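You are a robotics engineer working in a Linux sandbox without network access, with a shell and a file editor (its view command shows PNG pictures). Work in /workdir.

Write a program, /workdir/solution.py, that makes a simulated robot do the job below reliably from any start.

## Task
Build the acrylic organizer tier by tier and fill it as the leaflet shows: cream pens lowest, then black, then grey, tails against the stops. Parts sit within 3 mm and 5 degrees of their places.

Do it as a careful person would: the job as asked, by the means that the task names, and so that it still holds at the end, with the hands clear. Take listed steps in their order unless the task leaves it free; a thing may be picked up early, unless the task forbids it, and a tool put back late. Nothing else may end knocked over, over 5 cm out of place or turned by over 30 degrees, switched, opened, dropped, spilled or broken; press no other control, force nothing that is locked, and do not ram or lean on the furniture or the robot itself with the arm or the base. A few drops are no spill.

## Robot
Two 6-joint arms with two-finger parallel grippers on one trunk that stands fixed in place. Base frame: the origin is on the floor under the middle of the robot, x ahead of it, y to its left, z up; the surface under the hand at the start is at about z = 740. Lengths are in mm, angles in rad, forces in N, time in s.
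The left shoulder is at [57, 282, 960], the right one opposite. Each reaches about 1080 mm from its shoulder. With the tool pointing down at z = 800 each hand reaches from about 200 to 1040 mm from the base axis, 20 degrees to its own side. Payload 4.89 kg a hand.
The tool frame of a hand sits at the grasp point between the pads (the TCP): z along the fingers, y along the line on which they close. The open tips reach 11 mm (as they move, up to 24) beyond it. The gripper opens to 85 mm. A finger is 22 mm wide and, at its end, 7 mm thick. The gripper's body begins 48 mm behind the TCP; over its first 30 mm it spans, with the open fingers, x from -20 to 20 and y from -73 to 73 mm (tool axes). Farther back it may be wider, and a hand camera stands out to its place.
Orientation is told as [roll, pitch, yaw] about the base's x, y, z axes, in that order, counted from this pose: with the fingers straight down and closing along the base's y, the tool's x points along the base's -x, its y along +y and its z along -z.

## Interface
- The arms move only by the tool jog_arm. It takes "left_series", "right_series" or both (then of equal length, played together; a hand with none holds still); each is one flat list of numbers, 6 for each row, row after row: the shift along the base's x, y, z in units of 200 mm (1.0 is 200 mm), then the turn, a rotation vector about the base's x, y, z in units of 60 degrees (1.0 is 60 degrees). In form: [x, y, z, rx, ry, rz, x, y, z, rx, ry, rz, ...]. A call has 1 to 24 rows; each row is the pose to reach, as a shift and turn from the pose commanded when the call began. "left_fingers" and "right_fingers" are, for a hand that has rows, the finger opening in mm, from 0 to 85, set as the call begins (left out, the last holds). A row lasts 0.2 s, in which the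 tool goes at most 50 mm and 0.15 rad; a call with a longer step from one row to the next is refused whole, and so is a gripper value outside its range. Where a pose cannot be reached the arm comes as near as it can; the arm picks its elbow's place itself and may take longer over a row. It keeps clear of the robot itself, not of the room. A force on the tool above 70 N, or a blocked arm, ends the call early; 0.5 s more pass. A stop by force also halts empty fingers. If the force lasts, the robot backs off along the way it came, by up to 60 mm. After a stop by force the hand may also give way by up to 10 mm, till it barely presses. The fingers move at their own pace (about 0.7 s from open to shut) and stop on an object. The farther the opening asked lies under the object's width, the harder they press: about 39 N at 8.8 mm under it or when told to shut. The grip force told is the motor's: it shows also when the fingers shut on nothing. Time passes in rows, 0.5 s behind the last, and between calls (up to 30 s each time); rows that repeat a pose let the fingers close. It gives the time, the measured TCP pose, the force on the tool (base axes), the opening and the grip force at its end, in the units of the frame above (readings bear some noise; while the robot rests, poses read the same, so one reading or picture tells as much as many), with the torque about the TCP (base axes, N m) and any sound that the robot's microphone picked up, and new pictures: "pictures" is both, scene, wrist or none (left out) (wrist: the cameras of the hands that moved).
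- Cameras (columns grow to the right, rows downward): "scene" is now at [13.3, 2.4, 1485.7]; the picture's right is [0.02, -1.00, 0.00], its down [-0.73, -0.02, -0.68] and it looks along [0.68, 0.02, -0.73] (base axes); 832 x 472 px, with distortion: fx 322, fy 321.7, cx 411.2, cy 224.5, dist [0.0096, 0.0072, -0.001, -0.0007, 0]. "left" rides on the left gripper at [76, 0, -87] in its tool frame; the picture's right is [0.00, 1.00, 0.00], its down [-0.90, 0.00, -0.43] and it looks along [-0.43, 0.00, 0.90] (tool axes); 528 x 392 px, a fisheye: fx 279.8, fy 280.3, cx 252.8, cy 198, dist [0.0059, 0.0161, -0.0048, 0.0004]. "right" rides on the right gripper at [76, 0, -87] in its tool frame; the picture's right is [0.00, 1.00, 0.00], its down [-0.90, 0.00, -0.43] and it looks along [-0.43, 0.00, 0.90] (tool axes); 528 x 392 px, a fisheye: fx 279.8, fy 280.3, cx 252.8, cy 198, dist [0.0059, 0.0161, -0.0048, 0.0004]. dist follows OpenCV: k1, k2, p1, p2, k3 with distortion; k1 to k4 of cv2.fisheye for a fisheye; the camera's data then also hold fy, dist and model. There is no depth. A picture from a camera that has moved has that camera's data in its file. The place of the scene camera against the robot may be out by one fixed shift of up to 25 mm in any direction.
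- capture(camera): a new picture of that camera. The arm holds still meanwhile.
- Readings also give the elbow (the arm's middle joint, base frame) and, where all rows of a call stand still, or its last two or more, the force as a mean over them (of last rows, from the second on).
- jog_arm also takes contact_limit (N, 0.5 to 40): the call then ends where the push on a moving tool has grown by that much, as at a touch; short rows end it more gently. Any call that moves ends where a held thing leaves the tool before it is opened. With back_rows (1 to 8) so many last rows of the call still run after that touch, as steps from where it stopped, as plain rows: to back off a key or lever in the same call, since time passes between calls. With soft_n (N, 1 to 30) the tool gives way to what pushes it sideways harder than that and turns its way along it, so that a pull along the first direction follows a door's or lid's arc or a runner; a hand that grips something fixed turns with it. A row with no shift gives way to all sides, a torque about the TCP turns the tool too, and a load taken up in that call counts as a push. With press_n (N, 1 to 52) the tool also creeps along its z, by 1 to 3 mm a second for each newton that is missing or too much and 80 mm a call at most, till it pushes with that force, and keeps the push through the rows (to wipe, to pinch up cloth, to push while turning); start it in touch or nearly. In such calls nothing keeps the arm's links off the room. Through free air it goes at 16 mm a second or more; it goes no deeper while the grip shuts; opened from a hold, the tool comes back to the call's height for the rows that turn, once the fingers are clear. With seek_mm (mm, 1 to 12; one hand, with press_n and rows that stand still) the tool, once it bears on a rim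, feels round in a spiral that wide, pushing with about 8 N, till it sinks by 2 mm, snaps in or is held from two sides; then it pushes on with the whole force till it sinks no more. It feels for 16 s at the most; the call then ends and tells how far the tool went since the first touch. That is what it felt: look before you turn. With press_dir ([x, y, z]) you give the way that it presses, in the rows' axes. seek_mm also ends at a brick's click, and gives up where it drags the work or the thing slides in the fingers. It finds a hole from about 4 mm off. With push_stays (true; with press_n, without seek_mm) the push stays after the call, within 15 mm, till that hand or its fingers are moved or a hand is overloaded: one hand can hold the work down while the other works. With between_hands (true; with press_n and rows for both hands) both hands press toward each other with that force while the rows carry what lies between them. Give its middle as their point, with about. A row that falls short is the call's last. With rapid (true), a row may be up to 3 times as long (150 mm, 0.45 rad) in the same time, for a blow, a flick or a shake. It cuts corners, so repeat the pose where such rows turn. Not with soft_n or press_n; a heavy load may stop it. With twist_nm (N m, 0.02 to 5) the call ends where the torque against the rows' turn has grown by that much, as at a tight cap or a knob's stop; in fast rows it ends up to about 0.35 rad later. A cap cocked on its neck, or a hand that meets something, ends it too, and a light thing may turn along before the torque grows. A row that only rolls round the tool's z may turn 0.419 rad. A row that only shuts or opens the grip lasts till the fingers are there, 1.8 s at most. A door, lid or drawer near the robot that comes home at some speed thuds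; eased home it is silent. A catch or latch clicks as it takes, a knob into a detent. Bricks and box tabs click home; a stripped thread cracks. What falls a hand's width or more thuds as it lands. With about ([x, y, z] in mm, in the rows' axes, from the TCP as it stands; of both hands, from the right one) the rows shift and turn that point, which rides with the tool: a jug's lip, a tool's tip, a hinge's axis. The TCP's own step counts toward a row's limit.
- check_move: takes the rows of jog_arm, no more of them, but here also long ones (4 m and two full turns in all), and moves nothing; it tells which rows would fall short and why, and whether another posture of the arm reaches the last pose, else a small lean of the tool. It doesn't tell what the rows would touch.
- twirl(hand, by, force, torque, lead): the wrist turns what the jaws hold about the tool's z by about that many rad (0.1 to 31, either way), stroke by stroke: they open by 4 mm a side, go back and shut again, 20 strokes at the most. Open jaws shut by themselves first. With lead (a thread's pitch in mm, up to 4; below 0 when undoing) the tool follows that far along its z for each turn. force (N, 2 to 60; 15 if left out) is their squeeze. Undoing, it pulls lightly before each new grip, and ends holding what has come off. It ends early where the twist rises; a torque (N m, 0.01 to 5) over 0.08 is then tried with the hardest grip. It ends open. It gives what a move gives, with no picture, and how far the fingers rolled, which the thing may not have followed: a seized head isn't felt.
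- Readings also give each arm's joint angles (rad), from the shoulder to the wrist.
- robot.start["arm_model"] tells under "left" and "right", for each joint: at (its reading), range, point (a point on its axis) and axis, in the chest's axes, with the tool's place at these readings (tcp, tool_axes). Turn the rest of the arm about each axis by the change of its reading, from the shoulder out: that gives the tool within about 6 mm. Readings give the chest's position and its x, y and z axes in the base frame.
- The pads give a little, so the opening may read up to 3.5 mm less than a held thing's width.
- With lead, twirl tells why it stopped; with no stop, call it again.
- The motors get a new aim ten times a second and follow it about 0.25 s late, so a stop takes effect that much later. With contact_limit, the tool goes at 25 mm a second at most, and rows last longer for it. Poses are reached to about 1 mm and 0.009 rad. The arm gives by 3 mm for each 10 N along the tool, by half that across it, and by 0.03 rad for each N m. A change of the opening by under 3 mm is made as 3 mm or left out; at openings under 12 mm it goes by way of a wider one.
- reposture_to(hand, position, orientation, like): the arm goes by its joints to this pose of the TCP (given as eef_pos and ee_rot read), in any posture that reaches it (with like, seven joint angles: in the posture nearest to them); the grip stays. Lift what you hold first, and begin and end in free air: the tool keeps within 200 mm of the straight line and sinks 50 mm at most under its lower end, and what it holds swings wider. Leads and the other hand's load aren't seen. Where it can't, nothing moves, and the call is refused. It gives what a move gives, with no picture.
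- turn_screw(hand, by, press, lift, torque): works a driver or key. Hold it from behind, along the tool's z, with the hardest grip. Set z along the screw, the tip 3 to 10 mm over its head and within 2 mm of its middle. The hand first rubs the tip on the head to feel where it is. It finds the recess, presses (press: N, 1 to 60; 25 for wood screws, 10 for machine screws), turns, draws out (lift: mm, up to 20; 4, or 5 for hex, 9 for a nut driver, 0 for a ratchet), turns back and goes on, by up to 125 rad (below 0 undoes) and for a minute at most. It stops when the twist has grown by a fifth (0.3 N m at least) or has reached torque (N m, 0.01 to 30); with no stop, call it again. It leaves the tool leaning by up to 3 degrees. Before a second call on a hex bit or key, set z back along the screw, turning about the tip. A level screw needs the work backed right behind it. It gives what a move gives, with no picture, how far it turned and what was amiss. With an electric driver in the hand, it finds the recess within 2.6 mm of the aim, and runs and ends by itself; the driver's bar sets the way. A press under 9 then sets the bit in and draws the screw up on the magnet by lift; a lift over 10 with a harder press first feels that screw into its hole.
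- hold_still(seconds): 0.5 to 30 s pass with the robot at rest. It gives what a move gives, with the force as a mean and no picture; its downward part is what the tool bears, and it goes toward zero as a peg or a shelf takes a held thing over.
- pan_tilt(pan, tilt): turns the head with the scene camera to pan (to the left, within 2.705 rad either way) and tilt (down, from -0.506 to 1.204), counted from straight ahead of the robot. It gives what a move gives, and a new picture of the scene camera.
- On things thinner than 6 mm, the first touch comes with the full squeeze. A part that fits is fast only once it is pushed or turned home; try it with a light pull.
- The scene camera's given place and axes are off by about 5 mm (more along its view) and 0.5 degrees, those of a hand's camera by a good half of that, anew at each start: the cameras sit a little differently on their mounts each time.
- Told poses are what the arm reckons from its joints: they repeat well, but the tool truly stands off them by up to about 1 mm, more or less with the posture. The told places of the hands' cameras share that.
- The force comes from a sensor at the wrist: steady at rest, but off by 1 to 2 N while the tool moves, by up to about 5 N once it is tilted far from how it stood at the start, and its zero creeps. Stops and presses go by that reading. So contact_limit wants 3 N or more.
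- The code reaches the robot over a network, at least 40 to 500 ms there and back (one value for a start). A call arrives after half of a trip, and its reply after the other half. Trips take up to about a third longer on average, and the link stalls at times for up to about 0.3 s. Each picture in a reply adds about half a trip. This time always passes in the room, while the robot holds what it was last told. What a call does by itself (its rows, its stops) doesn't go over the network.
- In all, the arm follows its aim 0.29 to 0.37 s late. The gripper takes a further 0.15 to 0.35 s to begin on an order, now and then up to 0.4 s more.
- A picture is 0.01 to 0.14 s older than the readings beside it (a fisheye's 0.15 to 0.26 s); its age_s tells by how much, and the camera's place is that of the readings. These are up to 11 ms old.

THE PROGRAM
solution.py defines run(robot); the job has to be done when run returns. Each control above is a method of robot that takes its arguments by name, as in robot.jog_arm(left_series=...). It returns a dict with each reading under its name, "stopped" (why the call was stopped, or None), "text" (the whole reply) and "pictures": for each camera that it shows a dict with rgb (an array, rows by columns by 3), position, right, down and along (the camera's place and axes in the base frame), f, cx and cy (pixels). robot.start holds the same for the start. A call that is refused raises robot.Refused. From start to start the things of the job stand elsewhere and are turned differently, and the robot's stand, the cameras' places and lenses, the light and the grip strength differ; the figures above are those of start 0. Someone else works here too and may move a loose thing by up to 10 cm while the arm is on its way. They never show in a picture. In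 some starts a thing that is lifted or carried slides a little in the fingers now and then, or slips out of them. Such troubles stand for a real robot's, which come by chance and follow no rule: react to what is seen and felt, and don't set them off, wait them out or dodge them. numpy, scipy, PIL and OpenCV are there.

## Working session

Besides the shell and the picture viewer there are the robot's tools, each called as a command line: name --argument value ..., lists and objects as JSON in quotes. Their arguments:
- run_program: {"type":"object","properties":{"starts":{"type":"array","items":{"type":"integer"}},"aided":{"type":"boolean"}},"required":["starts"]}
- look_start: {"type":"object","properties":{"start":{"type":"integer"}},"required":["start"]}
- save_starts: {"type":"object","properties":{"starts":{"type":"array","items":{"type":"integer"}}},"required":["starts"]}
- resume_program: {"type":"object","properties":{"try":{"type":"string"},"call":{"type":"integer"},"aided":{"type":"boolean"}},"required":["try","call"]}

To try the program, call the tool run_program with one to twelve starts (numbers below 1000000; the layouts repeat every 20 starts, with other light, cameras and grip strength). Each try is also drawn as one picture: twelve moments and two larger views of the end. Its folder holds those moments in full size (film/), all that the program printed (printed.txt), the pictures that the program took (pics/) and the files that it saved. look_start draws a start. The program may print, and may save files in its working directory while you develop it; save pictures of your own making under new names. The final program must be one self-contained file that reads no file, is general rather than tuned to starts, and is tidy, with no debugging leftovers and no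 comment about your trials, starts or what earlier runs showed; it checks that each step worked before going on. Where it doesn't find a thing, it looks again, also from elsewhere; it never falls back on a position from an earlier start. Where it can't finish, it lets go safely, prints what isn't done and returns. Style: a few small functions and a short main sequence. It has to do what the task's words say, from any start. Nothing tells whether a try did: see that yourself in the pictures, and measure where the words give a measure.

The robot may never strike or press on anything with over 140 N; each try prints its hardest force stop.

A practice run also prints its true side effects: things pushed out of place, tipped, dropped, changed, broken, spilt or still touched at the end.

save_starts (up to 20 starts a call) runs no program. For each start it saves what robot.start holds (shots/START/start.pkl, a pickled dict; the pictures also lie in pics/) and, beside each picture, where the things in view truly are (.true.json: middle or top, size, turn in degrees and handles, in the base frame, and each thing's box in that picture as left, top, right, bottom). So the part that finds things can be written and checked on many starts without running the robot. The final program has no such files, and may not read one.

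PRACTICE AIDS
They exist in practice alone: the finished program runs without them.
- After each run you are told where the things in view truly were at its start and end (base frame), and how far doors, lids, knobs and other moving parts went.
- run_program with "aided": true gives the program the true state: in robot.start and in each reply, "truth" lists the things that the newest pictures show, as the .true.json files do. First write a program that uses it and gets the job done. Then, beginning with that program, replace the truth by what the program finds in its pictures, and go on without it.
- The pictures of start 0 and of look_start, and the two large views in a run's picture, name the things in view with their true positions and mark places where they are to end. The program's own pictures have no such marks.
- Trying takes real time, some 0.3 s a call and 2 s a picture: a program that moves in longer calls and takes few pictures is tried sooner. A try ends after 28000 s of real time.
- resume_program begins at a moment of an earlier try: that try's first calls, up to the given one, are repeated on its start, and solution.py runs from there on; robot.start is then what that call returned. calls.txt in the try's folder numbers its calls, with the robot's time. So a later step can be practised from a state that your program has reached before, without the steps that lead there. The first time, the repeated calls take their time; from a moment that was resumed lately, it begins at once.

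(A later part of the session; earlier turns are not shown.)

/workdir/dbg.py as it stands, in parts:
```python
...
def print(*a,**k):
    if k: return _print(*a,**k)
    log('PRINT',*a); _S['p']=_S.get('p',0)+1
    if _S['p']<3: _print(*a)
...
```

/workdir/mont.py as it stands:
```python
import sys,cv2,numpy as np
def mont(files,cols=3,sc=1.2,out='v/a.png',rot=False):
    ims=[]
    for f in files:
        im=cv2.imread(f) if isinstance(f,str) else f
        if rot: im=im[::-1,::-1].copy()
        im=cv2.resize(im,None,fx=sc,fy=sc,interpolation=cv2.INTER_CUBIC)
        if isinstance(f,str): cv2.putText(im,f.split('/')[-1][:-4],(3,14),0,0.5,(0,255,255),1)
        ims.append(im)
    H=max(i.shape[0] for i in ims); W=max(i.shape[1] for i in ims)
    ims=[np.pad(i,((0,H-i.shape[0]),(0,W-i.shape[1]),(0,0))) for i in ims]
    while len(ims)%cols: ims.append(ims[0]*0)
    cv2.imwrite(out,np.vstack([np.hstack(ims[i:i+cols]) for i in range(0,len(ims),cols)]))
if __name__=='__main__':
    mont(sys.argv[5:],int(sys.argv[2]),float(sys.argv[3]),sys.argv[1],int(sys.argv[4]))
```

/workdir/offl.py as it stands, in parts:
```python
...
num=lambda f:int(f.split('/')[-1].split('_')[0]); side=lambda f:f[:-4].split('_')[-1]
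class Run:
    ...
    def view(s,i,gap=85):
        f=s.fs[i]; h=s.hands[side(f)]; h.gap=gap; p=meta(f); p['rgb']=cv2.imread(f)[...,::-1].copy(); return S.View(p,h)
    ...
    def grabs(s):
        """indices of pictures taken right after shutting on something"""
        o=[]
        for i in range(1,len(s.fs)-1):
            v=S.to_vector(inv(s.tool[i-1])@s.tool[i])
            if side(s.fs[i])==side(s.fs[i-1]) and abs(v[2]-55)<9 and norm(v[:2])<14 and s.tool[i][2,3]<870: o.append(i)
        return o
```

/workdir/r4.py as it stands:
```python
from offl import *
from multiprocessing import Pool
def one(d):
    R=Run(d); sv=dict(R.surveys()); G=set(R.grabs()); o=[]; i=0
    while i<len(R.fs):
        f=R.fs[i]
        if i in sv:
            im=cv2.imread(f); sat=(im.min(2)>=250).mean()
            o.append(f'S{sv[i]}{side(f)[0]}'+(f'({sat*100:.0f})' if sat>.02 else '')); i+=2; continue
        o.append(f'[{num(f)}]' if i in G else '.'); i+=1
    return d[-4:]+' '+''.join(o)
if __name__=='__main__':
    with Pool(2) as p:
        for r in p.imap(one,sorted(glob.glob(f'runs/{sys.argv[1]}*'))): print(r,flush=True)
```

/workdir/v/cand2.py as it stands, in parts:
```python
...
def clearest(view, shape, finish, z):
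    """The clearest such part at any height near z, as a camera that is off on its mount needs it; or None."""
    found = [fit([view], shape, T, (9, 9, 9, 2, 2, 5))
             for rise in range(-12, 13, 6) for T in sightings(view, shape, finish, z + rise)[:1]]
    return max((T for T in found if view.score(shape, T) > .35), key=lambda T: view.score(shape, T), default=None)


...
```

View /workdir/v/a.png

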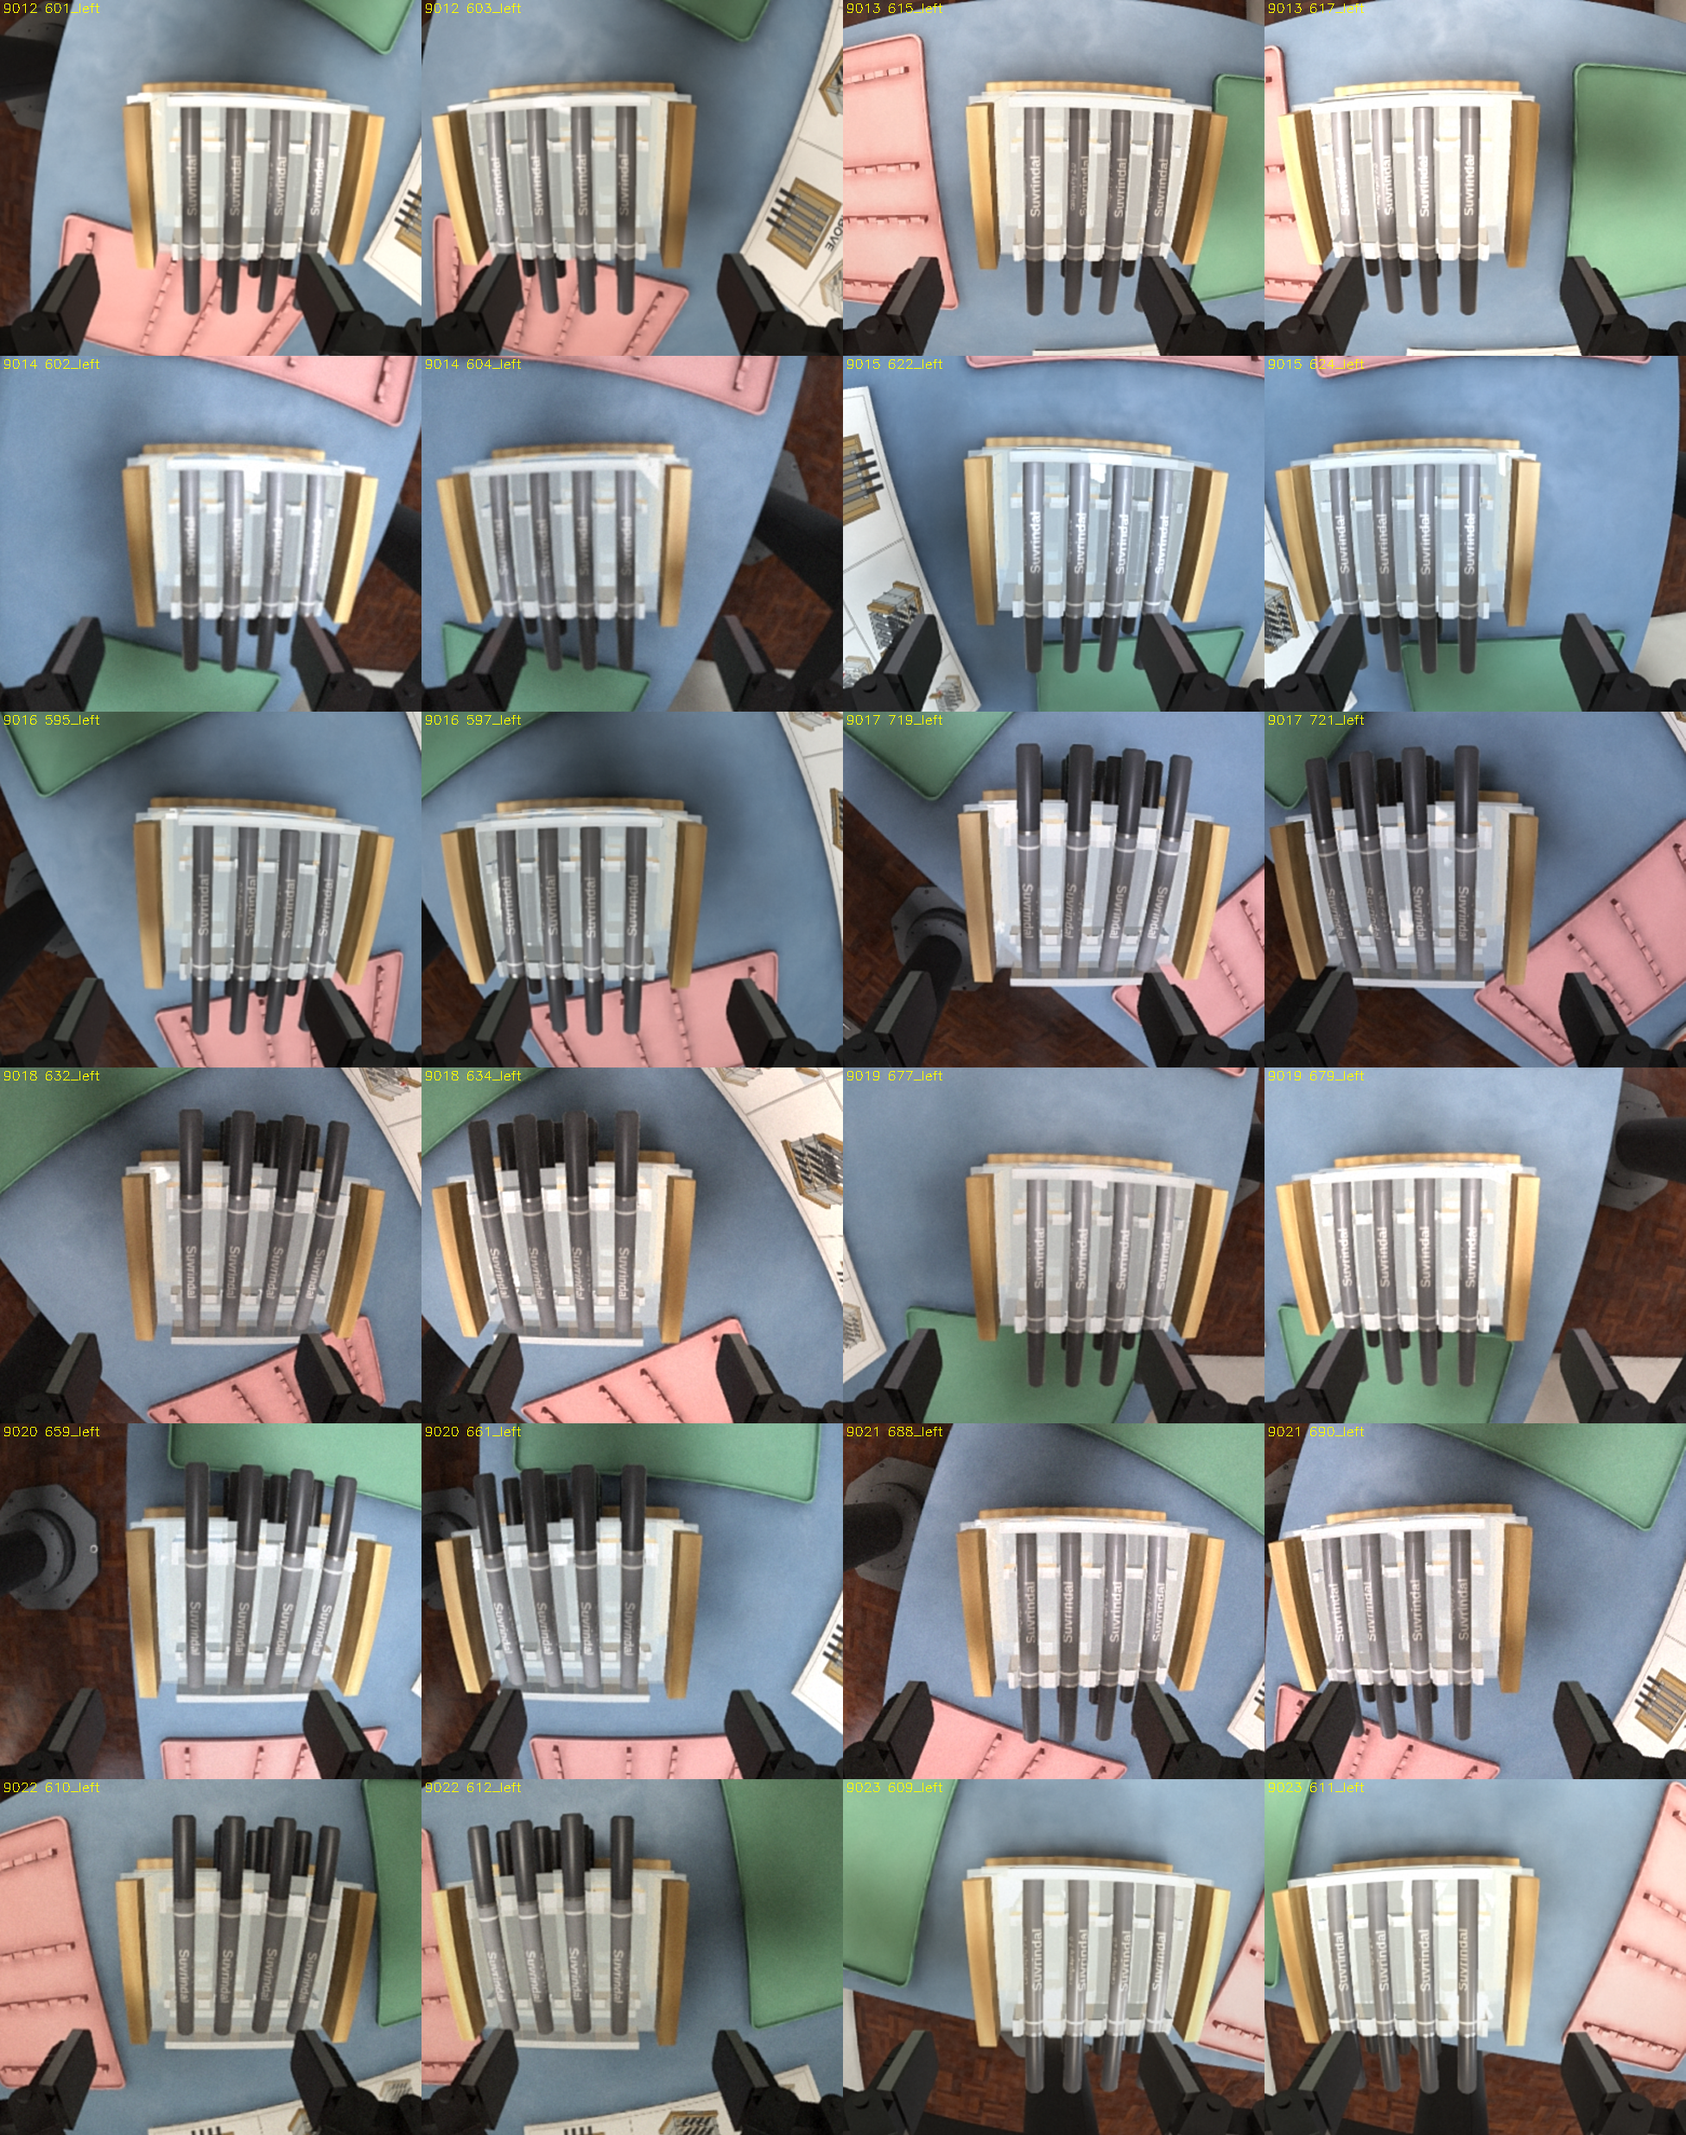

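```bash
cd /workdir; SOL=v/cand2.py python3 r4.py 035 | grep -E '^(9017|9019|9020|9021)'; SOL=v/cand2.py python3 - <<'EOF'
from offl import *
R=Run('runs/035_start9017'); G=R.grabs()
for i in range(G[-3],len(R.fs)): print(num(R.fs[i]),R.tool[i][:3,3].round().astype(int).tolist(),end=' ')
print()
R=Run('runs/035_start9020')
for i in range(0,12):
    v=R.view(i); T=S.clearest(v,S.BASE,'wood',740)
    print(num(R.fs[i]),side(R.fs[i])[0],'tool',R.tool[i][:3,3].round().astype(int).tolist(),'base',None if T is None else T[:2,3].round().tolist())
EOF
```

```text
9017 ...........S0l..[50]..S0r(3)..[81].S0r...[110].S0r...[138].S0r...[166].S0r.S0l..[199]........S0l(5)...[255].S0l...[281].S1l.S1r(6)..[313].S1r(2)...[340].S1r...[366].S1r...[392].S1r(3).S1l(5)..[425].S1l(6)...[451].......S1l...[501].S2l.S2r(5)..[532].S2r(3)...[558].S2r(2)...[584].S2r(5)...[610].S2r(2).S2l..[642]S2l...[660]..S2r(7).S2r(3).S2l..[706].S2l
9019 ...........S0l..[51]..S0r..[82].S0r...[112].S0r...[141].S0r...[168].S0r.S0l..[202]..S0l...[233]..S0l...[264].S1l.S1r..[294].S1r(3)...[321].S1r(5)...[351].S1r...[379].S1r.S1l..[411].......S1l...[462]..S1l...[492].S2l(3).S2r(6)..[522].S2r(4)...[548].S2r...[574].S2r...[599].S2r.S2l..[631].S2l...[658].S2lS2l
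9020 ................S0l..[62]..S0r..[92].S0r...[120].S0r...[148].S0r...[175].S0r.S0l(2)..[207]..S0l...[238].S0l...[265].S1l.S1r..[295].S1r...[322].S1r...[348].S1r...[374].S1r.S1l(5)..[406].S1l...[433]......S1l...[479].S2l(6).S2r(2)..[509].S2r...[535].S2r...[561].S2r...[586].S2r.S2l(10)..[618].S2l(3)...[645].S2l(2)
9021 ...........S0r..[56].S0r...[87].S0r...[116].S0r...[144].S0r.S0l..[178].S0l(4)...[205].S0l...[232].S1l(6).S1r..[263].S1r...[290].S1r...[317].S1r...[344].S1r.S1l(4)..[377]...............S1l...[460].S1l...[486].S2l(2).S2r..[517].S2r...[543].S2r...[569].S2r...[595].S2r.S2l(7)..[627].......S2l...[676].S2l
642 [768, 244, 774] 646 [630, 34, 937] 648 [624, 104, 937] 650 [708, 243, 999] 653 [796, 272, 920] 656 [748, 230, 828] 660 [747, 230, 774] 665 [516, 100, 1008] 669 [516, 141, 966] 674 [627, 34, 939] 676 [626, 105, 938] 679 [655, 11, 900] 685 [584, 88, 939] 687 [633, 40, 938] 692 [708, 243, 999] 694 [624, 37, 937] 696 [625, 107, 938] 699 [628, 510, 920] 702 [637, 555, 827] 706 [634, 556, 767] 712 [564, 119, 898] 719 [583, 86, 938] 721 [634, 39, 937] 
5 l tool [540, 69, 998] base [698.0, 78.0]
8 l tool [694, 73, 869] base [698.0, 78.0]
10 l tool [700, 50, 908] base [698.0, 79.0]
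13 l tool [717, 102, 834] base None
15 l tool [700, 91, 869] base [600.0, 76.0]
18 l tool [640, 82, 999] base [600.0, 76.0]
21 l tool [576, 82, 869] base [600.0, 75.0]
23 l tool [591, 19, 909] base [600.0, 76.0]
26 l tool [611, 71, 834] base [600.0, 75.0]
28 l tool [627, 83, 869] base [601.0, 76.0]
34 r tool [603, 66, 870] base [601.0, 77.0]
36 r tool [626, 56, 911] base [601.0, 78.0]
```

```bash
cd /workdir; python3 - <<'EOF'
from mont import mont
import glob
mont([glob.glob(f'runs/035_start9017/pics/{n}_*.png')[0] for n in (642,650,653,660,665,669)]+[glob.glob(f'runs/035_start9020/pics/{n:03d}_*.png')[0] for n in (10,13)],4,.8)
EOF
sed -n '/^59[0-9] /,/^60[6] /p' runs/035_start9017/calls.txt | cut -c1-120 | head -20
```

```text
590 1146.0 s jog_arm
591 1146.1 s capture
592 1147.3 s jog_arm
593 1149.8 s jog_arm
594 1151.2 s jog_arm
595 1151.2 s capture
596 1153.0 s jog_arm
597 1154.6 s jog_arm
598 1157.3 s jog_arm
599 1157.4 s capture
600 1159.2 s jog_arm
601 1159.4 s capture
602 1162.1 s jog_arm
603 1162.2 s capture
604 1194.2 s jog_arm
605 1194.2 s capture
606 1197.4 s jog_arm
```

View /workdir/v/a.png

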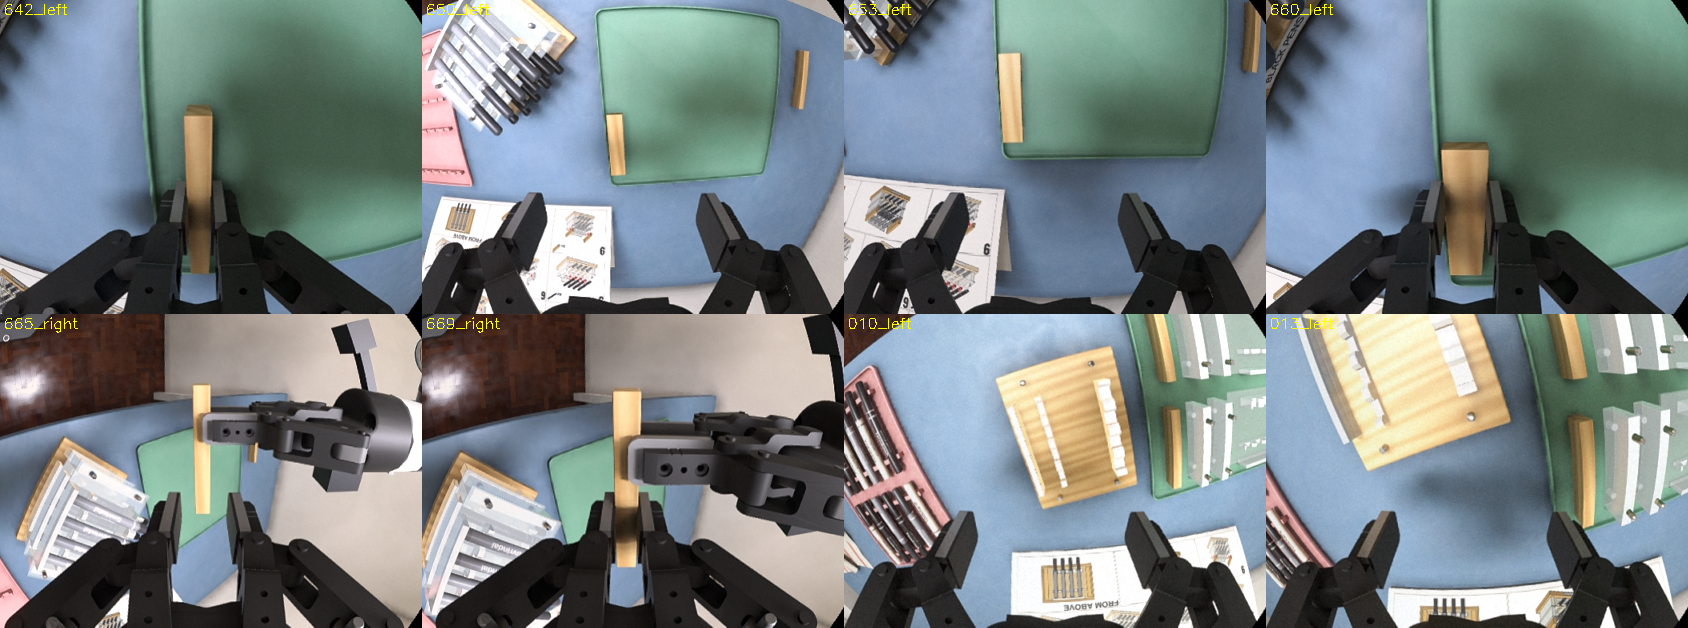

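```bash
cd /workdir; md5sum solution.py runs/035_start9012/solution.py runs/035_start9023/solution.py; grep -cE 'open\(|log\(|truth|pickle|sleep' solution.py; tail -12 solution.py
```

```text
6638975f5622ff61e833bd027ed7ed7f  solution.py
6638975f5622ff61e833bd027ed7ed7f  runs/035_start9012/solution.py
6638975f5622ff61e833bd027ed7ed7f  runs/035_start9023/solution.py
0

def run(robot):
    job = Job(robot)
    try:
        job.find_base()
        for hand in job.hands:
            job.calibrate(hand)
        job.make_room()
        job.build()
    except (Unfinished, robot.Refused) as reason:
        print(f'Stopped: {reason}.')
    job.finish()
```

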